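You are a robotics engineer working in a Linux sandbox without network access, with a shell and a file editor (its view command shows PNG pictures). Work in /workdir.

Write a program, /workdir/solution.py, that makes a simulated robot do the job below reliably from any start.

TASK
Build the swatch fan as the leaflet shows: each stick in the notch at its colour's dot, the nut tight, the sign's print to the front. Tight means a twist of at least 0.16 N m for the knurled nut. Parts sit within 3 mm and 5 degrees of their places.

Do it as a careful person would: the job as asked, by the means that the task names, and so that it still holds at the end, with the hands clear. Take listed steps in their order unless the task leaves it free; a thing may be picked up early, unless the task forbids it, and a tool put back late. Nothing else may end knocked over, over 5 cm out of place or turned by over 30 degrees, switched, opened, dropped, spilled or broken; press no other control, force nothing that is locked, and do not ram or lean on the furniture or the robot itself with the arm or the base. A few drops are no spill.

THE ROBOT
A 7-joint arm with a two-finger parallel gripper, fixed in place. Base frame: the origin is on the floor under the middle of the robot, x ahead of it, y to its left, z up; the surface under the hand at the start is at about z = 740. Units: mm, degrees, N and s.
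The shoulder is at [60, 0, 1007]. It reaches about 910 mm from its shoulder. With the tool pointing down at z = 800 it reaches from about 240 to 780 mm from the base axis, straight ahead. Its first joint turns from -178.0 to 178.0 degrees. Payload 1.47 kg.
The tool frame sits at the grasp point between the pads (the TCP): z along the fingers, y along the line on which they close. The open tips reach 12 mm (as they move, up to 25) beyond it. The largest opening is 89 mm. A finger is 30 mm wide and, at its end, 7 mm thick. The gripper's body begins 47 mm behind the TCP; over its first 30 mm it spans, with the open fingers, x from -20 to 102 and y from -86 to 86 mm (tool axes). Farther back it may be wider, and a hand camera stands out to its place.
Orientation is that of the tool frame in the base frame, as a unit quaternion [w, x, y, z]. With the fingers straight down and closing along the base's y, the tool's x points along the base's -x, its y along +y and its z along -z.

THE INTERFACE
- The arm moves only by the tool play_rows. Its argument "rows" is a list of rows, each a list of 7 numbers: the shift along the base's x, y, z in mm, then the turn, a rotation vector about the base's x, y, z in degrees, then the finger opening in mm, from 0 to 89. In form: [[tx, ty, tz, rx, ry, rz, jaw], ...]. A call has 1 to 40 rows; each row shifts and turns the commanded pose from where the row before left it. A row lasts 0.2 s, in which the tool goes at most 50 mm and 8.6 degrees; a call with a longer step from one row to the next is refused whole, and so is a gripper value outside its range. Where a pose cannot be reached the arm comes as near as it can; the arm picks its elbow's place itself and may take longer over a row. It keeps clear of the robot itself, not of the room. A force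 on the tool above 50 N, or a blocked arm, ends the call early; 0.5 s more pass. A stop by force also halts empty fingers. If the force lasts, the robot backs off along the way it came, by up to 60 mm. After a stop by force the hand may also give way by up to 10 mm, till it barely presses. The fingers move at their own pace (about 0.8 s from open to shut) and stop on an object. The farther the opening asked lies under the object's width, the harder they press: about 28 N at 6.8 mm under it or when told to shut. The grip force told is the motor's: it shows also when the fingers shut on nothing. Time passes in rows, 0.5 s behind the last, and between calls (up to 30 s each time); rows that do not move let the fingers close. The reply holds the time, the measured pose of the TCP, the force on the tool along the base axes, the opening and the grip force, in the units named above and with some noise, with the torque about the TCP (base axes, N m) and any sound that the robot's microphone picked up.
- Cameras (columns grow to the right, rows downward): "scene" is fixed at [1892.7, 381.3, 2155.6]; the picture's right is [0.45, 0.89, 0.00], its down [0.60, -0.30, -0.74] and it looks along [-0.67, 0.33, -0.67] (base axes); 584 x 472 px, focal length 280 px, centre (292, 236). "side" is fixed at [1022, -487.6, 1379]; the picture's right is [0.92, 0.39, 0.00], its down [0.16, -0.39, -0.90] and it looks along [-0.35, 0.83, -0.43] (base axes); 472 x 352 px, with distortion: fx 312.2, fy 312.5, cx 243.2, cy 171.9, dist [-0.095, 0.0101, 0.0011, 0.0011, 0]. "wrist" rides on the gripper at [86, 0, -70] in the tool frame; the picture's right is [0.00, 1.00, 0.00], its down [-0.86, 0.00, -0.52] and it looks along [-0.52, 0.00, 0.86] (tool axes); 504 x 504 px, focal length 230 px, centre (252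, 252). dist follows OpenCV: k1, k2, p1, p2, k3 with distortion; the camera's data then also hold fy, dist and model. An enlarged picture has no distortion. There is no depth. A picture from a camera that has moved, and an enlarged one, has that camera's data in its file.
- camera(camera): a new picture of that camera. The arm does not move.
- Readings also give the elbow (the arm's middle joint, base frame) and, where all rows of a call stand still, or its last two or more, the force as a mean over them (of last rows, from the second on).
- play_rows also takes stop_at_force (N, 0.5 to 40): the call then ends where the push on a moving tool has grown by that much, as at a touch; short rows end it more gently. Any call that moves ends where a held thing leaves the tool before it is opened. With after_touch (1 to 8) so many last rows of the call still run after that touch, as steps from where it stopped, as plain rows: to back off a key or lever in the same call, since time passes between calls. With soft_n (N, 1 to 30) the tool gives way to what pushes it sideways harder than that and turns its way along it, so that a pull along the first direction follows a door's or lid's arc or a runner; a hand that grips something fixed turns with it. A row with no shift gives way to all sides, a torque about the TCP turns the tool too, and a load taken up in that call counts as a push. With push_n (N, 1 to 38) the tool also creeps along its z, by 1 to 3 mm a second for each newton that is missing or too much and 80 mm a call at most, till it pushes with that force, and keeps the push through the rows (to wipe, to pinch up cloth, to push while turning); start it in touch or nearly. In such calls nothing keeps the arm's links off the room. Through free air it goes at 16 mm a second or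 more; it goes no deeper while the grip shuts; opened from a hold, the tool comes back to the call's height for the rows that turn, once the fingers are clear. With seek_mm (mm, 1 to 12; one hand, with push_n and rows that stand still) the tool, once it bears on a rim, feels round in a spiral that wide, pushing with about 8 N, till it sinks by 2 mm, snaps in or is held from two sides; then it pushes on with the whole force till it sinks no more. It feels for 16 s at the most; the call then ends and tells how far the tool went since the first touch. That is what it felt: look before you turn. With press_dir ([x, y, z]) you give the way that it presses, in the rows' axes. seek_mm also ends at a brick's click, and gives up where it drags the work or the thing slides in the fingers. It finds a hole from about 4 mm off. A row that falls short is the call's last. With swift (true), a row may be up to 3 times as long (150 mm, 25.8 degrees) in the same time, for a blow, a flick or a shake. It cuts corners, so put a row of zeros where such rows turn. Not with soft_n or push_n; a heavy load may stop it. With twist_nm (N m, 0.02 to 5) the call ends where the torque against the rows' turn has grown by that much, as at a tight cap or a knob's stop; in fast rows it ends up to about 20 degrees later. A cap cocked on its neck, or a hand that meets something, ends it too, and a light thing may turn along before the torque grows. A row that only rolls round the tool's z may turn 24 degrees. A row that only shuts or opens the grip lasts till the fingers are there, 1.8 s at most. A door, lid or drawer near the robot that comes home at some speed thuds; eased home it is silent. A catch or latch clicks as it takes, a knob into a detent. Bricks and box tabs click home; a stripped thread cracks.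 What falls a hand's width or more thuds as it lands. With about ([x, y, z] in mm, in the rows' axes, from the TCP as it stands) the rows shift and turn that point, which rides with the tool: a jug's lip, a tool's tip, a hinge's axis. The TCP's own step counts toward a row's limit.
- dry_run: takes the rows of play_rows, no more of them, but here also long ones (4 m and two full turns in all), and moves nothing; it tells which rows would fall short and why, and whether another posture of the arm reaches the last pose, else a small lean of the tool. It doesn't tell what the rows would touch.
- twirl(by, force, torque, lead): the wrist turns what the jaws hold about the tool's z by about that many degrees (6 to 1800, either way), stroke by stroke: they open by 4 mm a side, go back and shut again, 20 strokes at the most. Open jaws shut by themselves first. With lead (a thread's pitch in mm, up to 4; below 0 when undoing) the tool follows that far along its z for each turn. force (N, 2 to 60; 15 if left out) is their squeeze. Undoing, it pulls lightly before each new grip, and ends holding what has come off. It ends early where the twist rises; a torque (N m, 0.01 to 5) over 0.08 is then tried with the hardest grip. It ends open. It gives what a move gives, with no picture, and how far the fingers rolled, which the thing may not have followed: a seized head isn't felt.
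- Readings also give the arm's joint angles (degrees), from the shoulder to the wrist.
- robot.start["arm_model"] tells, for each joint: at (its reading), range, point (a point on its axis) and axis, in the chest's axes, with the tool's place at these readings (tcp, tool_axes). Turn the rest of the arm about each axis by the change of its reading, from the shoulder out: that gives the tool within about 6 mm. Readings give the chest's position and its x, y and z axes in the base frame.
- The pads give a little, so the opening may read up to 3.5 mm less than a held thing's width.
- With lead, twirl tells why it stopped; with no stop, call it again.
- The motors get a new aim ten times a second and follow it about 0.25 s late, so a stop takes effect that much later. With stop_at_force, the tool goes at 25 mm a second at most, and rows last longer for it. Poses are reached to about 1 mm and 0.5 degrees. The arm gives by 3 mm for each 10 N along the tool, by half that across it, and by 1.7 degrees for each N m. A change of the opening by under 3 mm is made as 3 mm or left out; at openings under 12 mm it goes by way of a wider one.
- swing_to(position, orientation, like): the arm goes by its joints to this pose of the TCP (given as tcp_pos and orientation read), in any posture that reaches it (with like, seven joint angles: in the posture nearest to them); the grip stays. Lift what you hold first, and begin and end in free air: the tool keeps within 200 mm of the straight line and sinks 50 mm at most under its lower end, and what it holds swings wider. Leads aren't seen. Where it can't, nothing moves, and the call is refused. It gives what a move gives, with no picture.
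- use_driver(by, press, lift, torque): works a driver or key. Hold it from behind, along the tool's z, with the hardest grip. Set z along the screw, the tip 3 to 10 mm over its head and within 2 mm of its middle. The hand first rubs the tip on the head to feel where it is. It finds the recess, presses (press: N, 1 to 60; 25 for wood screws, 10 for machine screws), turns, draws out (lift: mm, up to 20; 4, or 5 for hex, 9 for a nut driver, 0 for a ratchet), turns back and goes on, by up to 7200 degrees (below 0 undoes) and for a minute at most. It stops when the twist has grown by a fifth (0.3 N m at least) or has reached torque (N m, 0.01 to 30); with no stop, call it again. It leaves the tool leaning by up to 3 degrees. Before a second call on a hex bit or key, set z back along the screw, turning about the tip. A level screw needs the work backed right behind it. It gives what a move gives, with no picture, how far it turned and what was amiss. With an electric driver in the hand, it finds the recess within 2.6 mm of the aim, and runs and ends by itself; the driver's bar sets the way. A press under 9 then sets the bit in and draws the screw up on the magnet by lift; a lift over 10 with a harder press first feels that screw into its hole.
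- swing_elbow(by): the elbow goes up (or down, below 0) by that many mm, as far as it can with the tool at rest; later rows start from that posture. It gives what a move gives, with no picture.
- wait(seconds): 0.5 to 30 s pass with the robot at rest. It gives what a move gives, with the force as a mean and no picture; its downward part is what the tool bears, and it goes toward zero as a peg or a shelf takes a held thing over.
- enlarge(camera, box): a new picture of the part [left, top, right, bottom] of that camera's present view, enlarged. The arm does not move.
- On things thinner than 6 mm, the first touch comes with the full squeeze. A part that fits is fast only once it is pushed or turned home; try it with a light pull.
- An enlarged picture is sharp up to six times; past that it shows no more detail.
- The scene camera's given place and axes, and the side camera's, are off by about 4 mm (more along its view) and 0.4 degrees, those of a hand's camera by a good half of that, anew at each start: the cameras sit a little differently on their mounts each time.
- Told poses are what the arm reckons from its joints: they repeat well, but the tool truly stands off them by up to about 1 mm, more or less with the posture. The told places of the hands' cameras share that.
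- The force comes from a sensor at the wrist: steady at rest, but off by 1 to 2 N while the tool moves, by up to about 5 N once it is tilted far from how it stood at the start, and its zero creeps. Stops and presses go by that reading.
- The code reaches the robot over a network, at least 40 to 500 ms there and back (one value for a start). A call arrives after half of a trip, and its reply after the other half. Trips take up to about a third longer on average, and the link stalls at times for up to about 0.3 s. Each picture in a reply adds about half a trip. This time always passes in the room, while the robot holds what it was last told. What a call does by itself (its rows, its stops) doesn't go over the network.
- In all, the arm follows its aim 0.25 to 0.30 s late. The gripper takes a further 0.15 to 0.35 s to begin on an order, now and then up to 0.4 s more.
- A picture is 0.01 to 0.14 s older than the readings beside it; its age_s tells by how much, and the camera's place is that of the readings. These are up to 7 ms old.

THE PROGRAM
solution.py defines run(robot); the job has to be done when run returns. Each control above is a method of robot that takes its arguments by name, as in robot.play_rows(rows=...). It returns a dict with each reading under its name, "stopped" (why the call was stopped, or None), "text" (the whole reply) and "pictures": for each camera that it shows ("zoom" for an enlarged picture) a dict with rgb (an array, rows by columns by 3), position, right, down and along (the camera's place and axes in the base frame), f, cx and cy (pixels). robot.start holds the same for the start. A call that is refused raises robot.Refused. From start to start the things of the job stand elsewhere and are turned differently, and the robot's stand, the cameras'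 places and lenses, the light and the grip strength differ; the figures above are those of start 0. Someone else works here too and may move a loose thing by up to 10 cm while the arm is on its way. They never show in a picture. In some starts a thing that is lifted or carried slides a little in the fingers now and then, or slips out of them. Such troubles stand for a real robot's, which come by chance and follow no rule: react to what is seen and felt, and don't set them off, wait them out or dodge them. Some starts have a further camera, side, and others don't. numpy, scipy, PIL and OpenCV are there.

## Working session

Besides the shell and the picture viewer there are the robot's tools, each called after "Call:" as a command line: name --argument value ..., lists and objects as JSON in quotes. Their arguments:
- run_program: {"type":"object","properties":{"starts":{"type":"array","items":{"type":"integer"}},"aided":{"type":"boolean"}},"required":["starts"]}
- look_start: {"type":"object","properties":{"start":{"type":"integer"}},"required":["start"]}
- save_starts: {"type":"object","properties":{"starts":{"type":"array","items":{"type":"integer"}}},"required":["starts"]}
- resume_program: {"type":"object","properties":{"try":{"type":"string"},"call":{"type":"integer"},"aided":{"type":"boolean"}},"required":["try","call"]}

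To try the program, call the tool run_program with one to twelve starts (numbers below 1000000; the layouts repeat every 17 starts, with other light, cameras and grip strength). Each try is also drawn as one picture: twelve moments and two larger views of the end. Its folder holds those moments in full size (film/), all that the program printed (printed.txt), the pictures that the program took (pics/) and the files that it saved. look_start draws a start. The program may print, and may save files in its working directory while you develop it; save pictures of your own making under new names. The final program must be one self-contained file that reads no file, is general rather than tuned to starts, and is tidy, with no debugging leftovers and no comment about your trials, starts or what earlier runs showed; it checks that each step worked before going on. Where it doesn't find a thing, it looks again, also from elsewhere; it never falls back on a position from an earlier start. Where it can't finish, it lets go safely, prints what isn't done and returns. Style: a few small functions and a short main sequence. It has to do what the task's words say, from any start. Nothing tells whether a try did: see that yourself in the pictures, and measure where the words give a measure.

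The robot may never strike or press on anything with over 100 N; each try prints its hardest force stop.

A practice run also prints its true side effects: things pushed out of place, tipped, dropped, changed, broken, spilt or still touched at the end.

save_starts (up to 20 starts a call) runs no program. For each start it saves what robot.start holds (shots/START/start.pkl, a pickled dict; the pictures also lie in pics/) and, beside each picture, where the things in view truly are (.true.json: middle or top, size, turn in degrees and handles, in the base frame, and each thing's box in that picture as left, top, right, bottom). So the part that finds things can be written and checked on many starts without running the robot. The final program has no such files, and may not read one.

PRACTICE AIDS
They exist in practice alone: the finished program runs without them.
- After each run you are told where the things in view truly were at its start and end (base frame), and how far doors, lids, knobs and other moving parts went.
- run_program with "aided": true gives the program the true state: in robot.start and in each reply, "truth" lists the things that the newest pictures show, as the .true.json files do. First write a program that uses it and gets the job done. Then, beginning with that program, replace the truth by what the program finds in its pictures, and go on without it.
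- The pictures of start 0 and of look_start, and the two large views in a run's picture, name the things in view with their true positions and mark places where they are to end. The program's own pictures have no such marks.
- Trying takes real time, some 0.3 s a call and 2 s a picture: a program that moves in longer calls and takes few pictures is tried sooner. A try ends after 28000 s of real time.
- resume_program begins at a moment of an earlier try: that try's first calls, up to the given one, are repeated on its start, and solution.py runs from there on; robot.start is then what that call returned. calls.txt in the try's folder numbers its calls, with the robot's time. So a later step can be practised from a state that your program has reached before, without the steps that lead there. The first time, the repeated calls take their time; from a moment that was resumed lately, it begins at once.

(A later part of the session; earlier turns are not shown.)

View /workdir/v/a.png

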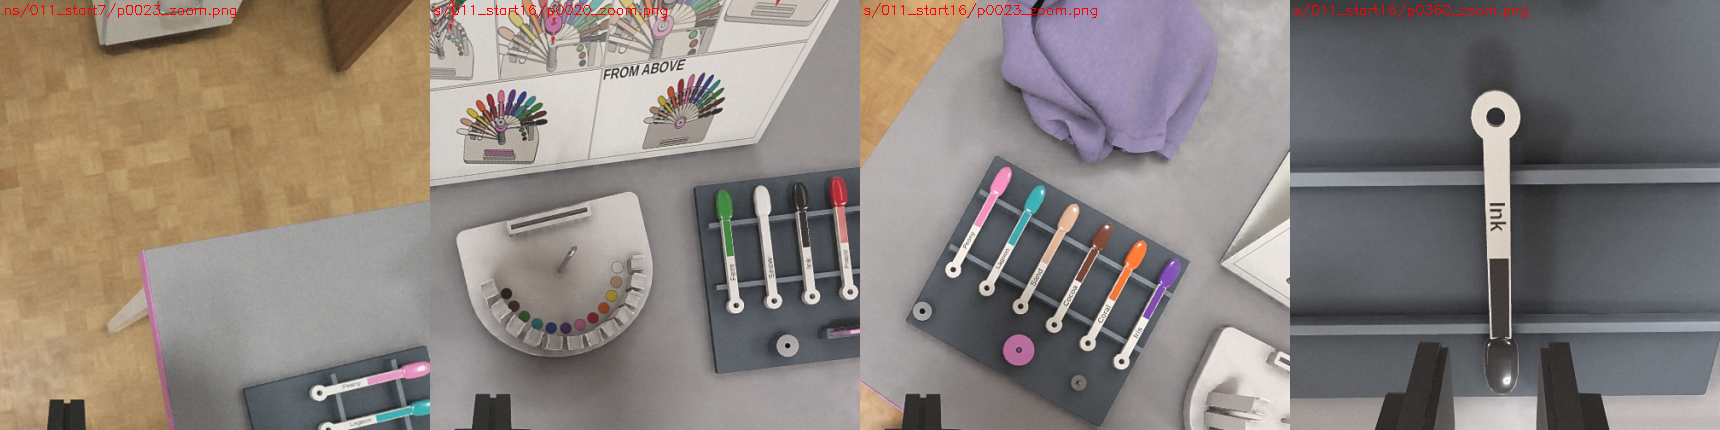

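```bash
cd /workdir; ls; wc -l src/*.py; cat build.sh; cat src/a_head.py src/b_arm.py src/c_shapes.py
```

```text
__pycache__
build.sh
colours.pkl
devhead.py
dv.py
fix4.npy
ld.py
m1.py
m2.py
m3.py
mains
mont.py
mosaic.py
pics
runs
shots
solution.py
src
start0
summ.py
t1.py
t10.py
t11.py
t12.py
t2.py
t3.py
t4.py
t5.py
t6.py
t7.py
t8.py
t9.py
v
vis.py
   63 src/a_head.py
  111 src/b_arm.py
   79 src/c_shapes.py
  187 src/d_view.py
   73 src/e_kinds.py
   91 src/f_bench.py
   92 src/g_stand.py
  177 src/h_take.py
   61 src/i_mount.py
   50 src/rec.py
  984 total
#!/bin/sh
# usage: build.sh main.py  (dev build with the recorder) | build.sh final
cd /workdir
if [ "$1" = final ]; then cat src/[a-y]_*.py src/z_main.py | grep -v '#DEV' > solution.py
else cat src/[a-y]_*.py src/rec.py $1 > solution.py; fi
python3 -m py_compile solution.py && wc -l solution.py
"""Builds the swatch fan as its leaflet shows: collar, twelve sticks, cover disc, washer, nut, sign.

Things are found by laying models of their edges over the hand camera's pictures. Lengths are in mm,
angles in degrees, and poses are 4 x 4 matrices in the robot's base frame.
"""
from collections import defaultdict, namedtuple
from itertools import product

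import cv2
import numpy as np
from scipy.ndimage import maximum_filter
from scipy.optimize import least_squares
from scipy.spatial.transform import Rotation

TABLE = 740.0                       # height of the table, till the camera has measured it
TIP = 25.2                          # the nearly shut fingertips reach this far beyond the TCP
PLATE = 14.0                        # the stand's plate above the table; the next heights count from the plate
POST, SEAT, SLOT_RIM = 80.0, 12.0, 10.0
SLOT_Y = -59.9


class Trouble(Exception):
    """A step did not work; the message says how."""


# ------------------------------------------------------------------ poses

def frame(position=(0, 0, 0), turn=(0, 0, 0)):
    """The pose at a position, turned by a rotation vector."""
    pose = np.eye(4)
    pose[:3, :3] = cv2.Rodrigues(np.radians(np.array(turn, float)))[0]
    pose[:3, 3] = position
    return pose


def level(position, yaw=0.0):
    return frame(position, (0, 0, yaw))


def shifted(pose, x=0.0, y=0.0, z=0.0):
    return frame((x, y, z)) @ pose


def carry(pose, points):
    return np.asarray(points, float) @ pose[:3, :3].T + pose[:3, 3]


def turn_between(start, end):
    return Rotation.from_matrix(end[:3, :3] @ start[:3, :3].T).as_rotvec(degrees=True)


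def bearing(vector):
    return np.degrees(np.arctan2(vector[1], vector[0]))


def slant(pose):
    """How far the pose's z axis is from the vertical, up or down."""
    return np.degrees(np.arccos(min(1.0, abs(pose[2, 2]))))


def hand_at(position, yaw, lean=0.0):
    """The tool pointing down, its camera looking along yaw; a lean raises the camera's side."""
    return level(position, yaw) @ frame(turn=(0, 180 + lean, 0))


# ------------------------------------------------------------------ arm

class Arm:
    """Moves the tool: by rows close to things, by the joints from place to place."""

    def __init__(self, robot):
        self.robot, self.reading, self.jaw = robot, robot.start, 89.0
        model = robot.start["arm_model"]
        chest = frame(robot.start["chest position"])
        chest[:3, :3] = np.array(robot.start["chest axes"]).T
        self.zero, self.limits = np.array(model["at"]), np.array(model["range"])
        self.pivots, self.axes = carry(chest, model["point"]), np.array(model["axis"]) @ chest[:3, :3].T
        self.home = chest @ frame(model["tcp"])
        self.home[:3, :3] = Rotation.from_matrix(chest[:3, :3] @ np.array(model["tool_axes"]).T).as_matrix()
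        self.shoulder = self.pivots[0]

    @property
    def pose(self):
        pose = frame(self.reading["tcp_pos"])
        pose[:3, :3] = Rotation.from_quat(np.roll(self.reading["orientation"], -1)).as_matrix()
        return pose

    @property
    def joints(self):
        return np.array(self.reading["joint angles"])

    def outward(self, pose):
        return bearing(pose[:3, 3] - self.shoulder)

    def forward(self, joints):
        pose = self.home
        for pivot, axis, angle in zip(self.pivots[::-1], self.axes[::-1], (joints - self.zero)[::-1]):
            step = frame(turn=axis * angle)
            step[:3, 3] = pivot - step[:3, :3] @ pivot
            pose = step @ pose
        return pose

    def solve(self, goal, seed, pull, margin=8, yaw_weight=1.0):
        """Joints for a pose, each drawn toward the seed by its pull, and what is left of the error."""
        def error(joints):
            pose = self.forward(joints)
            turn = turn_between(goal, pose) if yaw_weight else 57 * (pose[:3, 2] - goal[:3, 2])
            return np.r_[pose[:3, 3] - goal[:3, 3], 4 * turn, np.multiply(pull, joints - seed)]
        low, high = self.limits[:, 0] + margin, self.limits[:, 1] - margin
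        low[3] = max(low[3], 38)
        fit = least_squares(error, np.clip(seed, low + 1, high - 1), bounds=(low, high), xtol=1e-5, max_nfev=60)
        return fit.x, np.linalg.norm(fit.fun[:6])

    def posture(self, goal):
        """Joints for a pose with the elbow as high as the last joint's range allows, or None."""
        outward = self.outward(goal)
        roll = (outward - bearing(goal[:3, 1]) + 90) % 360 - 180
        options = []
        for swivel in (0,) if abs(roll) < 150 else (0, 40, -40, 80, -80):
            last = np.clip(roll, -155, 155) if swivel == 0 else 155 * np.sign(swivel)
            seed = np.array([outward + swivel, 20, -swivel, 110, 0, 50, last])
            joints, miss = self.solve(goal, seed, (0, 0, 0.002, 0, 0.01, 0, 0), margin=(5, 5, 8, 5, 8, 5, 16))
            if miss < 0.5:
                options.append((abs(joints[4]) + 0.1 * abs(joints - self.joints).sum(), joints))
        return min(options, key=lambda option: option[0])[1] if options else None

    def waypoints(self, start, end, depth=4):
        """Postures between which the joints can run evenly with the tool near the straight line."""
        first, last = self.forward(start), self.forward(end)
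        for share in (0.5, 0.25, 0.75):
            pose, wanted = self.forward(start + share * (end - start)), first + share * (last - first)
            off = pose[:3, 3] - wanted[:3, 3]
            if depth and (np.linalg.norm(off) > 40 or off[2] < -5 or np.linalg.norm(pose[:3, 2] - wanted[:3, 2]) > 0.1):
                middle = self.solve((first + last) / 2, (start + end) / 2, 0.02, margin=2, yaw_weight=0)[0]
                return self.waypoints(start, middle, depth - 1) + self.waypoints(middle, end, depth - 1)
        return [end]

    def swing(self, goal):
        """Goes to a pose through free air; high above the table the arm may pick its own way."""
        end = self.posture(goal)
        if end is None:
            raise Trouble("it is out of reach")
        high = min(goal[2, 3], self.pose[2, 3]) > TABLE + 240
        for joints in [end] if high else self.waypoints(self.joints, end):
            pose = goal if joints is end else self.forward(joints)
            try:
                self.reading = self.robot.swing_to(
                    position=pose[:3, 3].tolist(), like=joints.tolist(),
                    orientation=np.roll(Rotation.from_matrix(pose[:3, :3]).as_quat(), 1).tolist())
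            except self.robot.Refused:
                self.move(pose)
            if self.reading["stopped"]:
                raise Trouble(self.reading["stopped"])
        if np.linalg.norm(self.pose[:3, 3] - goal[:3, 3]) > 5 or np.linalg.norm(turn_between(self.pose, goal)) > 3:
            raise Trouble("the arm did not get there")

    def move(self, goal, jaw=None, pace=30.0, touch=None):
        """Goes straight to a pose at pace mm a row; False if a touch of that many newtons ends the way."""
        self.jaw = self.jaw if jaw is None else float(jaw)
        shift, turn = goal[:3, 3] - self.pose[:3, 3], turn_between(self.pose, goal)
        count = int(np.clip(np.ceil(max(np.linalg.norm(shift) / pace, np.linalg.norm(turn) / 8)), 1, 40))
        rows = [[*(shift / count).tolist(), *(turn / count).tolist(), self.jaw]] * count
        self.reading = self.robot.play_rows(rows=rows, **({"stop_at_force": touch} if touch else {}))
        return not self.reading["stopped"]

    def rise(self, z, **options):
        if z > self.pose[2, 3] + 1:
            self.move(shifted(self.pose, z=z - self.pose[2, 3]), **options)

    def grip(self, jaw):
        """Opens or shuts the fingers, and tells how far apart they end."""
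        self.jaw = float(jaw)
        self.reading = self.robot.play_rows(rows=[[0, 0, 0, 0, 0, 0, self.jaw]] * 2)
        return self.reading["grip_width"]
# ------------------------------------------------------------------ shapes
# A shape is a table of points on a thing's edges, in the thing's own frame. A row holds the point, the
# edge's direction, the normals of the two faces that meet there, and the point's weight. A point with
# twice the same normal lies on a round flank, and counts only where the sight grazes that.

def arc(radius, centre=(0, 0), start=0, end=360, count=40):
    """Points of an outline, anticlockwise, with its direction; two radii give an ellipse."""
    angles = np.radians(start + (end - start) * (np.arange(count) + 0.5) / count)
    return np.c_[np.c_[np.cos(angles), np.sin(angles)] * radius + centre, np.c_[-np.sin(angles), np.cos(angles)] * radius]


def line(start, end, count):
    way = np.subtract(end, start)
    return np.c_[start + np.outer((np.arange(count) + 0.5) / count, way), np.tile(way, (count, 1))]


def oblong(length, width, y=0.0, corner=0.4):
    x, half = length / 2, width / 2
    return np.vstack([line((corner - x, y - half), (x - corner, y - half), 24), line((x, y - half + corner), (x, y + half - corner), 5),
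                      line((x - corner, y + half), (corner - x, y + half), 24), line((-x, y + half - corner), (-x, y - half + corner), 5)])


def rim(outline, z=0.0, weight=1.0, lower=False, hole=False):
    """The upper or lower edge of an upright wall along an outline."""
    way = outline[:, 2:] / np.linalg.norm(outline[:, 2:], axis=1, keepdims=True)
    zero, outward = np.zeros(len(way)), way[:, ::-1] * ((-1, 1) if hole else (1, -1))
    return np.c_[outline[:, :2], zero + z, way, zero, outward, zero, zero, zero, zero + (-1 if lower else 1), zero + weight / len(way)]


def wall(outline, height, weight=1.0, hole=False):
    return np.vstack([rim(outline, 0, weight, hole=hole), rim(outline, -height, weight / 2, True, hole)])


def ring_shape(radius, bore, height):
    flanks = np.vstack([rim(arc(radius, count=56), -height * share, height / 8) for share in (0.2, 0.4, 0.6, 0.8)])
    flanks[:, 3:6], flanks[:, 9:12] = (0, 0, 1), flanks[:, 6:9]
    return np.vstack([wall(arc(radius, count=56), height), wall(arc(bore, count=32), height, hole=True), flanks])


def stick_shape(length):
    """A stick from its eye up to that length; x runs from the hole toward the tip."""
    sides = np.vstack([line((9, -5), (min(length, 98), -5), 24), line((min(length, 98), 5), (9, 5), 24)])
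    parts = [wall(arc(9, start=38, end=322, count=48), 4), wall(arc(3.5, count=32), 4, hole=True), wall(sides, 4, length / 70)]
    return np.vstack(parts + [rim(arc((17, 8), (119, 0), -140, 140), -1)] * (length > 100))


def sign_shape():
    heights = np.linspace(-2, -22, 8)
    corners = [[45 * x, 2 * y, z, 0, 0, 1, x, 0, 0, 0, y, 0, 0.025] for x in (-1, 1) for y in (-1, 1) for z in heights]
    return np.vstack([wall(oblong(90, 4), 34), corners])


def notch_angle(number):
    return 170 - number * 160 / 11


def dot_place(number):
    return carry(level((0, 0, 0), notch_angle(number)), (69, 0, 0))


def stand_shape():
    """The plate with its dots and the sign's slot; the post is the origin, and y runs to the fan's middle."""
    dots = [rim(arc(radius, dot_place(number)[:2], count=14), weight=0.15) for number in range(12) for radius in (6.45, 7.2)]
    border = [line((-111.2, -5), (-111.2, -60), 12), line((-100, -73.3), (100, -73.3), 36), line((111.2, -60), (111.2, -5), 12)]
    return np.vstack(dots + [rim(np.vstack(border), weight=0.6), rim(oblong(91.5, 5.3, SLOT_Y), SLOT_RIM, hole=True)])


def visible(shape, pose, eye):
    """The rows of a shape that face a camera at eye, without a bore's far end where its wall hides that."""
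    sight = carry(np.linalg.inv(pose), eye) - shape[:, :3]
    sight /= np.linalg.norm(sight, axis=1, keepdims=True)
    by_wall, by_face = (sight * shape[:, 6:9]).sum(1), (sight * shape[:, 9:12]).sum(1)
    radius = np.linalg.norm(shape[:, :2], axis=1)
    bore = np.isclose((shape[:, :2] * shape[:, 6:8]).sum(1), -radius) & (by_face < 0)
    way_out = shape[:, :2] + sight[:, :2] * np.ptp(shape[:, 2]) / np.maximum(abs(sight[:, 2:]), 1e-6)
    facing = np.where(by_wall == by_face, abs(by_wall) < 0.05, np.maximum(by_wall, by_face) > 0.08)
    return shape[facing & ~(bore & (np.linalg.norm(way_out, axis=1) > radius - 0.2))]
```

```bash
cd /workdir; cat src/d_view.py src/e_kinds.py
```

```text
# ------------------------------------------------------------------ pictures

class View:
    """An undistorted picture with the edges in it, and the camera's place."""

    def __init__(self, rgb, focal, centre, told, mount, clear=None):
        self.rgb, self.focal, self.centre, self.told, self.mount = rgb.astype(np.float32), focal, centre, told, mount
        self.clear = np.ones(rgb.shape[:2], np.uint8) if clear is None else clear
        smooth = cv2.GaussianBlur(self.rgb, (0, 0), 0.9)
        slope = cv2.Sobel(smooth, cv2.CV_32F, 1, 0) + 1j * cv2.Sobel(smooth, cv2.CV_32F, 0, 1)
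        doubled = (slope ** 2).sum(2)                   # a doubled angle makes light-dark the same as dark-light
        self.grain = 8 * np.median(abs(doubled[self.clear > 0])) + 60
        self.edges = np.dstack([doubled.real, doubled.imag]).astype(np.float32)
        self.lines = self.edges * (self.clear / (abs(doubled) + self.grain))[..., None].astype(np.float32)

    @property
    def pose(self):
        """The camera's place, set right by the error of its mount."""
        return self.told @ frame(self.mount[:3], self.mount[3:]) if self.mount.any() else self.told

    def pixels(self, points, pose=None):
        pose = self.pose if pose is None else pose
        local = (points - pose[:3, 3]) @ pose[:3, :3]
        return local[..., :2] / np.maximum(local[..., 2:], 1) * self.focal + self.centre

    def on_plane(self, pixels, z):
        pose, flat = self.pose, (np.asarray(pixels, float) - self.centre) / self.focal
        rays = flat @ pose[:3, :2].T + pose[:3, 2]
        return pose[:3, 3] + rays * (z - pose[2, 3]) / np.minimum(rays[..., 2:], -0.05)

    def scale(self, point):
        """Pixels to the mm at a point."""
        return self.focal / max((point - self.pose[:3, 3]) @ self.pose[:3, 2], 1)

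    def from_above(self, z, step):
        """The picture as a camera at the same place would see it straight down, at step mm a pixel on the plane z."""
        eye, (rows, columns) = self.pose[:3, 3], self.clear.shape
        corners = self.on_plane([(0, 0), (columns, 0), (0, rows), (columns, rows)], z)
        (left, near), (right, far) = np.clip([corners.min(0), corners.max(0)], eye - 450, eye + 450)[:, :2]
        x, y = np.meshgrid(np.arange(left, right + step, step), np.arange(far, near - step, -step))
        pixels = self.pixels(np.dstack([x, y, np.full_like(x, z)]))
        smooth = cv2.GaussianBlur(self.rgb, (0, 0), max(0.3, 0.4 * step * self.scale(corners.mean(0))))
        clear = cv2.erode(sample(self.clear, pixels), np.ones((5, 5)))
        clear[0, 0] = 1
        return View(sample(smooth, pixels, cv2.BORDER_REPLICATE), (eye[2] - z) / step, np.array([eye[0] - left, far - eye[1]]) / step,
                    frame(eye, (180, 0, 0)), np.zeros(6), clear)

    def outline(self, rows, poses):
        """Where the rows of a shape fall in the picture, and the unit normals of the edges there."""
        points = rows[:, :3] @ np.swapaxes(poses[..., :3, :3], -1, -2) + poses[..., None, :3, 3]
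        pixels = self.pixels(points)
        way = self.pixels(points + 0.1 * rows[:, 3:6] @ np.swapaxes(poses[..., :3, :3], -1, -2)) - pixels
        return pixels, way[..., ::-1] * (1, -1) / (np.linalg.norm(way, axis=-1, keepdims=True) + 1e-9)

    def colour(self, points):
        return np.median(sample(self.rgb, self.pixels(points)[None])[0], axis=0)

    def shows(self, points):
        return sample(self.clear, self.pixels(np.reshape(points, (1, -1, 3)))).all()


def sample(image, pixels, border=cv2.BORDER_CONSTANT):
    return cv2.remap(image, np.clip(pixels, -99, 9999).astype(np.float32), None, cv2.INTER_LINEAR, borderMode=border)


def doubled(normals):
    return np.stack([normals[..., 0] ** 2 - normals[..., 1] ** 2, 2 * normals[..., 0] * normals[..., 1]], -1)


def hand_boxes(jaw):
    """The room that the gripper takes, as lowest and highest corners in the tool frame."""
    half = jaw / 2
    finger = [((-12, half, 10), (12, half + 8, TIP)), ((-16, half, -5), (16, half + 14, 10)),
              ((-18, half, -15), (18, half + 22, -5)), ((-20, half, -47), (20, half + 44, -15))]
    mirrored = [((low[0], -high[1], low[2]), (high[0], -low[1], high[2])) for low, high in finger]
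    return np.array(finger + mirrored + [((-25, -86, -200), (110, 86, -47))], float)


def view_of(picture, hand, jaw, mount):
    """A view of the hand camera in which the gripper is masked out."""
    told = frame(picture["position"])
    told[:3, :3] = Rotation.from_matrix(np.array([picture["right"], picture["down"], picture["along"]]).T).as_matrix()
    focal, centre = picture["f"], np.array([picture["cx"], picture["cy"]]) - 0.5
    clear = np.zeros(picture["rgb"].shape[:2], np.uint8)
    clear[2:int(np.clip(centre[1] + 0.64 * focal, 3, len(clear) - 2)), 2:-2] = 1
    for box in hand_boxes(jaw)[:-1]:
        corners = carry(np.linalg.inv(told @ frame(mount[:3], mount[3:])) @ hand, list(product(*(box + [[-1], [1]]).T)))
        cv2.fillConvexPoly(clear, cv2.convexHull((corners[:, :2] / corners[:, 2:] * focal + centre).astype(np.int32)), 0)
    clear[0, 0] = 1
    return View(picture["rgb"], focal, centre, told, mount, clear)


# ------------------------------------------------------------------ matching

def matches(above, shape, rests, count, block=110):
    """The places at which a shape, lying in one of the rest poses, agrees best with a view from above."""
    best, which = np.zeros(above.clear.shape, np.float32), np.zeros(above.clear.shape, int)
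    anchors = [carry(rest, np.average(shape[:, :3], 0, shape[:, 12])) for rest in rests]
    border = 120
    lines = cv2.copyMakeBorder(above.lines, *[border] * 4, cv2.BORDER_CONSTANT)
    for top, left in product(range(0, best.shape[0], block), range(0, best.shape[1], block)):
        area = np.s_[top:top + block, left:left + block]
        rows, columns = best[area].shape
        middle = np.array([left + columns // 2, top + rows // 2])
        for index, (rest, anchor) in enumerate(zip(rests, anchors) if above.clear[area].sum() > 20 else ()):
            pose = shifted(rest, *(above.on_plane(middle, anchor[2]) - anchor))
            sight = above.told[:3, 3] - pose[:3, 3]
            if sight @ pose[:3, 2] < 0.25 * np.linalg.norm(sight):
                continue
            edges = visible(shape, pose, above.told[:3, 3])
            pixels, normals = above.outline(edges, pose)
            offsets = np.clip(np.rint(pixels - middle), -border, border).astype(int)
            (x, y), (width, height) = offsets.min(0), np.ptp(offsets, axis=0) + 1
            stamp = np.zeros((height, width, 2), np.float32)
            np.add.at(stamp, (offsets[:, 1] - y, offsets[:, 0] - x), doubled(normals) * edges[:, 12:] / edges[:, 12].sum())
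            window = lines[top + border + y:, left + border + x:][:rows + height - 1, :columns + width - 1]
            score = cv2.matchTemplate(np.ascontiguousarray(window), stamp, cv2.TM_CCORR)
            which[area][score > best[area]] = index
            best[area] = np.maximum(best[area], score)
    peaks = sorted(np.argwhere((best == maximum_filter(best, 11)) & (best > 0.3)), key=lambda peak: -best[tuple(peak)])
    found = [(above.on_plane(peak[::-1], anchors[which[tuple(peak)]][2]), which[tuple(peak)]) for peak in peaks[:count]]
    return [(place, shifted(rests[index], *(place - anchors[index]))) for place, index in found]


def best_spin(above, shape, pose, pivot, spins):
    """The pose turned about an upright axis so that the shape agrees best with a view, and how well."""
    poses = np.array([level(pivot, spin) @ level(-pivot) @ pose for spin in spins])
    edges = shape[shape[:, 11] > 0]
    pixels, normals = above.outline(edges, poses)
    scores = (sample(above.lines, pixels) * doubled(normals)).sum(2) @ edges[:, 12] / edges[:, 12].sum()
    return poses[scores.argmax()], scores.max()


def trace(view, shape, pose, reach):
    """For each edge point in sight: its row, the picture's likeliest edge near it, the normal and the edge's strength."""
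    edges = visible(shape, pose, view.pose[:3, 3])
    pixels, normals = view.outline(edges, pose)
    seen = sample(view.clear, pixels[None])[0] > 0
    seen[0] = True
    edges, pixels, normals = edges[seen], pixels[seen], normals[seen]
    span = max(reach * view.scale(pose[:3, 3]), 1.5)
    steps = np.arange(-np.ceil(span) - 1, np.ceil(span) + 1.1, 0.5)
    power = (sample(view.edges, pixels[:, None] + steps[:, None] * normals[:, None]) * doubled(normals)[:, None]).sum(2).clip(0)
    crest = (power[:, 2:-2] > power[:, 1:-3]) & (power[:, 2:-2] >= power[:, 3:-1])
    strength = crest * power[:, 2:-2] / (power[:, 2:-2] + view.grain)
    each, pick = np.arange(len(edges)), (strength * np.exp(-(steps[2:-2] / span) ** 2)).argmax(1)
    before, peak, after = (np.sqrt(power[each, pick + shift]) for shift in (0, 2, 4))
    offsets = steps[pick + 2] + np.clip((after - before) / np.maximum(4 * peak - 2 * before - 2 * after, 1e-6), -0.5, 0.5)
    return edges, pixels + offsets[:, None] * normals, normals, strength[each, pick]


def fit(views, shape, pose, slack, reach=2.0, mount_slack=(0,) * 6):
    """Lays a shape over its edges in some views, and gives its pose and the share of its edges that are there.

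    slack tells how far each shift and turn in the thing's frame may be off; mount_slack does so for the camera's mount.
    """
    slack, mount = np.r_[slack, mount_slack].astype(float), views[0].mount.copy()
    free = np.flatnonzero(slack)

    def unpack(shares):
        change = np.zeros(12)
        change[free] = shares * slack[free]
        return pose @ frame(change[:3], change[3:6]), mount + change[6:]

    def misses(shares):
        thing, camera = unpack(shares)
        return np.concatenate([((view.pixels(carry(thing, edges[:, :3]), view.told @ frame(camera[:3], camera[3:])) - spots) * normals).sum(1)
                               for view, (edges, spots, normals, _) in zip(views, traces)])

    shares = np.zeros(len(free))
    for span in np.geomspace(reach, 0.25, 5):
        traces = [trace(view, shape, unpack(shares)[0], span) for view in views]
        scales = np.concatenate([np.full(len(found[0]), view.scale(pose[:3, 3])) for view, found in zip(views, traces)])
        weights, strengths = np.concatenate([found[0][:, 12] for found in traces]), np.concatenate([found[3] for found in traces])
        miss = misses(shares)
        slopes = np.array([misses(shares + 1e-3 * unit) - miss for unit in np.eye(len(free))]).T * 1e3
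        step = np.zeros(len(free))
        for _ in range(5):
            trust = 10 * weights * strengths ** 2 / (0.3 + 0.04 * scales) ** 2 / (1 + ((miss + slopes @ step) / (0.3 + span * scales / 3)) ** 2) ** 2
            step = -np.linalg.solve(slopes.T * trust @ slopes + np.eye(len(free)), slopes.T * trust @ miss + shares)
        shares += step
        views[0].mount[:] = unpack(shares)[1]
    there = strengths * (abs(misses(shares)) < 0.8 + 0.12 * scales)
    expected = sum(visible(shape, pose, view.pose[:3, 3])[:, 12].sum() for view in views)
    return unpack(shares)[0], weights @ there / max(weights.sum(), 0.7 * expected)


# ------------------------------------------------------------------ things
# shape: all its edges; mark: those that are looked for first; top: the likely height of its origin above the
# table; size: how far it reaches from its middle; width and height: what the fingers take; bite: how far
# below its top their tips go.

class Kind(namedtuple("Kind", "name shape mark top middle size width height bite")):
    def __eq__(self, other):
        return self is other


def ring_kind(name, radius, bore, height, top, bite):
    shape = ring_shape(radius, bore, height)
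    return Kind(name, shape, shape, top, (0, 0, -height / 2), radius + 4, 2 * radius, height, bite)


COLLAR = ring_kind("collar", 11, 3.5, 12, top=16, bite=6)
DISC = ring_kind("cover disc", 18, 3.5, 5, top=21, bite=6)
WASHER = ring_kind("washer", 9, 3.4, 1.8, top=21, bite=4)
NUT = ring_kind("nut", 12.9, 3.2, 14, top=21, bite=10)
RINGS = (COLLAR, DISC, WASHER, NUT)
STICK = Kind("stick", stick_shape(136), rim(np.vstack([arc(9), arc(3.5)])), 21, (63, 0, 0), 78, 10, 4, 5.5)
SIGN = Kind("sign", sign_shape(), sign_shape(), 42, (0, 0, -15), 55, 4, 34, 15)
STAND = Kind("stand", stand_shape(), rim(arc(7, dot_place(5)[:2])), PLATE, (0, 0, 0), 125, 0, 0, 0)


def find(view, kind, table, askew=False):
    """What in a view may be a thing of that kind: the shares of its edges that are there, and the poses."""
    above = view.from_above(table + kind.top, 1.0)
    rests = [level((0, 0, table + kind.top), yaw) for yaw in (range(0, 180, 5) if kind is SIGN else (0,))]
    slack, found = (4, 4, 10, 1, 1, 0 if kind in RINGS else 4), []
    if askew:
        rests = [level((0, 0, table + kind.top - 2), yaw) @ frame(turn=(0, tilt, 0))
                 for tilt in (25, 45, 67, 90) for yaw in range(0, 360, 20)]
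        slack = (4, 4, 4, 10, 10, 0)
    for place, pose in matches(above, kind.mark, rests, 25 if kind in (STICK, STAND) else 10 if kind in RINGS else 4):
        if kind in (STICK, STAND):
            pose, score = best_spin(above, kind.shape, pose, place, np.arange(0, 360, 1.0))
            if score < 0.3:
                continue
        pose, share = fit([view], kind.shape, pose, slack)
        found.append((share - (0.5 * blemish(above, kind, pose) if kind in RINGS else 0), pose))
    return found


def blemish(above, kind, pose):
    """How many edges cross what should be a ring's plain face."""
    face = np.c_[arc(kind.width / 4 + 1.7)[:, :2], np.zeros(40)]
    return np.linalg.norm(sample(above.lines, above.pixels(carry(pose, face))[None]), axis=2).mean()


def tint(view, pose, spots, white):
    """The colour at some spots of a thing, as logarithms of its share of the white at others."""
    return np.log((view.colour(carry(pose, spots)) + 10) / (view.colour(carry(pose, white)) + 10))


def dot_tint(views, stand, number):
    dot = dot_place(number)
    spots, white = dot + list(product((-3, 0, 3), (-3, 0, 3), (0,))), np.outer((0.8, 0.82, 0.84), dot)
    seen = [tint(view, stand, spots, white) for view in views if view.shows(carry(stand, spots))]
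    if not seen:
        raise Trouble("a dot of the stand is hidden")
    return np.median(seen, axis=0)


def notch_for(view, stick, tints):
    """The number of the dot that has a stick's colour, or None where that is not to be seen."""
    band, white = list(product(range(62, 98, 3), (-1.5, 1.5), (0,))), list(product(range(6, 22, 2), (-2, 2), (0,)))
    if not view.shows(carry(stick, band + white)):
        return None
    gaps = tints - tint(view, stick, band, white)
    return int(np.linalg.norm(gaps - 0.5 * gaps.mean(1, keepdims=True), axis=1).argmin())
```

```bash
cd /workdir; cat src/f_bench.py src/g_stand.py
```

```text
# ------------------------------------------------------------------ looking

Sighting = namedtuple("Sighting", "share pose view notch")


class Bench:
    """The arm, its camera, and what that has seen on the table."""

    def __init__(self, robot):
        self.robot, self.arm = robot, Arm(robot)
        self.mount, self.table, self.stand, self.tints = np.zeros(6), TABLE, None, None
        self.lens = robot.start["pictures"]["wrist"]
        self.camera = np.linalg.inv(self.arm.pose) @ view_of(self.lens, self.arm.pose, 89, self.mount).told
        self.overviews, self.read, self.sightings = [], defaultdict(int), defaultdict(list)
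        self.misses, self.sweeps, self.free_places = defaultdict(list), 0, []
        self.held, self.last_place, self.shunned, self.mounted = None, None, [], 0

    @property
    def travel(self):
        """The TCP's height at which the fingers, and what they hold, pass over the post."""
        return self.table + PLATE + POST + TIP + 16

    def picture(self, middle, side):
        """An enlarged square of the hand camera's view."""
        whole = np.array(self.lens["rgb"].shape[1::-1])
        side = np.clip(side, whole.min() / 6, whole.min())
        corner = np.clip(middle - side / 2, 0, whole - side)
        reply = self.robot.enlarge(camera="wrist", box=[int(edge) for edge in (*corner, *(corner.astype(int) + int(side)))])
        return view_of(reply["pictures"]["zoom"], self.arm.pose, max(self.arm.reading["grip_width"], 0), self.mount)

    def look(self, place, size):
        """A picture of what lies within size mm of a place."""
        ring = place + np.c_[arc(size, count=12)[:, :2], np.zeros(12)]
        local = carry(np.linalg.inv(self.arm.pose @ self.camera), ring)
        pixels = local[:, :2] / np.maximum(local[:, 2:], 1) * self.lens["f"] + (self.lens["cx"], self.lens["cy"])
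        pixels = np.clip(pixels, 0, self.lens["rgb"].shape[1::-1])
        return self.picture((pixels.min(0) + pixels.max(0)) / 2, np.ptp(pixels, axis=0).max())

    def sweep(self):
        """Takes pictures of all the table within reach, from other places each time."""
        self.arm.rise(self.table + 300, jaw=0)
        self.arm.grip(0)
        side, leans = 0.6 * self.lens["rgb"].shape[1], (-3, 31)
        for heading in ((-40, 0, 40, 80), (100, 60, 20, -20, -60), (-50, -10, 30, 70))[self.sweeps % 3]:
            place = carry(level(self.arm.shoulder, heading), (430 - 40 * (self.sweeps % 3), 0, 0))
            for lean in leans:
                self.arm.swing(hand_at((*place[:2], self.table + 300), heading + 180, lean))
                self.overviews += [self.picture(np.array([column, 0]), side) for column in (0, 2 * side)]
            leans = leans[::-1]
        self.sweeps += 1

    def look_over(self, place):
        """Takes a picture of the surroundings of a place from high up."""
        self.arm.rise(self.travel + 40)
        self.arm.grip(0)
        outward = place[:2] - self.arm.shoulder[:2]
        spot = self.arm.shoulder[:2] + outward * np.clip(1 - 80 / np.linalg.norm(outward), 0, 560 / np.linalg.norm(outward))
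        self.arm.swing(hand_at((*spot, self.table + 250), bearing(outward) + 180, 10))
        self.overviews.append(self.look(place, 190))

    def spot(self, view, kind, on_side=False, step=1.0):
        """The things of a kind that lie loose in a view, best first."""
        found = [Sighting(share, pose, view, notch_for(view, pose, self.tints) if kind is STICK else None)
                 for share, pose in find(view, kind, self.table, step, on_side)
                 if share > 0.4 and -4 < pose[2, 3] - self.table - kind.height < 45]
        return sorted(found, key=lambda sighting: -sighting.share)

    def likeliest(self, kind, notch=None):
        """The best sighting of a thing in the overviews that no closer look has ruled out."""
        def worth(sighting):
            middle = carry(sighting.pose, kind.middle)
            missed = sum(np.linalg.norm((middle - place)[:2]) < 15 for place in self.misses[kind.name])
            return sighting.share - 0.15 * missed - 0.1 * (slant(sighting.pose) > 45)

        for on_side in (False, True)[:1 + (kind in (COLLAR, NUT))]:
            for view in self.overviews[self.read[kind.name, on_side]:]:
                self.sightings[kind.name] += self.spot(view, kind, on_side)
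            self.read[kind.name, on_side] = len(self.overviews)
            options = [sighting for sighting in self.sightings[kind.name] if sighting.notch == notch]
            best = max(options, key=worth, default=None)
            if best and worth(best) > 0.75:
                break
        return best if best and worth(best) > 0.5 else None

    def forget(self, kind, pose, notch=None):
        """Drops the sightings of a kind at a place."""
        middle = carry(pose, kind.middle)
        self.sightings[kind.name] = [sighting for sighting in self.sightings[kind.name]
                                     if sighting.notch != notch or np.linalg.norm((carry(sighting.pose, kind.middle) - middle)[:2]) > 20]


# ------------------------------------------------------------------ the stand

def over_post(bench, yaw, height=0.0):
    return hand_at((*bench.stand[:2, 3], bench.travel + height), yaw)


def upright(pose):
    return level(pose[:3, 3], bearing(pose[:3, 0]))


def find_stand(bench):
    """Finds the stand in the overviews, and makes sure of it from close above."""
    for _ in range(6):
        sighting = bench.likeliest(STAND)
        if sighting is None:
            bench.sweep()
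            continue
        bench.stand = sighting.pose
        bench.arm.swing(over_post(bench, bench.arm.outward(bench.stand) + 180, 70))
        found = bench.spot(bench.look(bench.stand[:3, 3], 150), STAND)
        log('stand', sighting.share, np.array([f.share for f in found[:3]]))  #DEV
        if found and found[0].share > 0.55:
            bench.stand = upright(found[0].pose)
            return
        bench.forget(STAND, sighting.pose)
        bench.look_over(sighting.pose[:3, 3])
    raise Trouble("the stand is not to be found")


def feel_post(bench):
    """The height of the post's top, from a light touch with one fingertip."""
    arm = bench.arm
    press = hand_at(carry(bench.stand, (0, 0, POST + TIP)), bearing(arm.pose[:3, 1]) - 90) @ frame((0, 4.5, 0))
    arm.move(shifted(press, z=9), pace=5, touch=3)
    for _ in range(3):
        if not arm.move(shifted(press, z=-9), pace=0.6, touch=2.5) and arm.reading["force"][2] > 0.3:
            break
    height = arm.pose[2, 3] - TIP + 0.4
    arm.rise(bench.travel)
    if abs(height - bench.stand[2, 3] - POST) > 7.5:
        raise Trouble("the fingers do not feel the post")
    return height


def measure_stand(bench):
    """Looks at the stand from four sides and feels for its post, which also sets the camera's mount right."""
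    views, poses = [], []
    for roll, height in ((-135, 50), (-45, 15), (45, 50), (135, 15)):
        bench.arm.swing(over_post(bench, bench.arm.outward(bench.stand) + 180 + roll, height))
        views.append(bench.look(bench.stand[:3, 3], 105))
        found = bench.spot(views[-1], STAND)
        if not found:
            raise Trouble("the stand does not stay where it was seen")
        poses.append(found[0].pose)
    middle = np.mean([pose[:3, 3] for pose in poses], axis=0)
    bench.mount[:3] += np.mean([(middle - pose[:3, 3]) @ view.told[:3, :3] for view, pose in zip(views, poses)], axis=0)
    mount_slack = (3, 3, 3, 0.3, 0.3, 0.3)
    bench.stand, share = fit(views, STAND.shape, level(middle, bearing(poses[-1][:3, 0])), (3, 3, 2, 0, 0, 1), 2.0, mount_slack)
    log('calib', share, bench.stand[:3, 3], bearing(bench.stand[:3, 0]), bench.mount)  #DEV
    if share < 0.5:
        raise Trouble("the views of the stand do not agree")
    error = feel_post(bench) - POST - bench.stand[2, 3]
    bench.mount[:3] += error * views[0].told[2, :3]
    bench.stand, share = fit(views, STAND.shape, shifted(bench.stand, z=error), (1, 1, 0, 0, 0, 1), 1.0, mount_slack)
    bench.table = bench.stand[2, 3] - PLATE
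    bench.tints = np.array([dot_tint(views, bench.stand, number) for number in range(12)])
    log('calib', share, bench.stand[:3, 3], bearing(bench.stand[:3, 0]), bench.mount, [(fit([v], STAND.shape, bench.stand, (2, 2, 1, 0, 0, 1), 1.0)[0] - bench.stand)[:3, 3].round(2).tolist() for v in views])  #DEV


def check_stand(bench):
    """Measures the stand again from where the hand is, so that the arm's own errors drop out."""
    view = bench.look(carry(bench.stand, (0, -10, 0)), 95)
    pose, share = fit([view], STAND.shape, bench.stand, (1.5, 1.5, 0, 0, 0, 1), 1.5)
    log('  stand', share, pose[:3, 3] - bench.stand[:3, 3], bearing(pose[:3, 0]) - bearing(bench.stand[:3, 0]))  #DEV
    bench.stand = pose


def obstacles(bench):
    """Points on the stand and on the sticks that it holds."""
    points = [(0, 0, z) for z in range(10, int(POST) + 1, 10)] + [(x, y, 0) for x in (-110, -55, 0, 55, 110) for y in (-72, 0)]
    for number in range(12):
        reach = (81, 95, 110, 123, 136) if number < bench.mounted else (81, 95)
        points += list(carry(level((0, 0, SEAT + 4 * number + 8), notch_angle(number)), list(product(reach, (-8, 8), (0,)))))
    return carry(bench.stand, points)


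def blocked(bench, hand, jaw):
    """How many points of the stand the gripper would come near."""
    local, boxes = carry(np.linalg.inv(hand), obstacles(bench))[:, None], hand_boxes(jaw)
    return int(((local > boxes[:, 0] - 3) & (local < boxes[:, 1] + 3)).all(2).any(1).sum())
```

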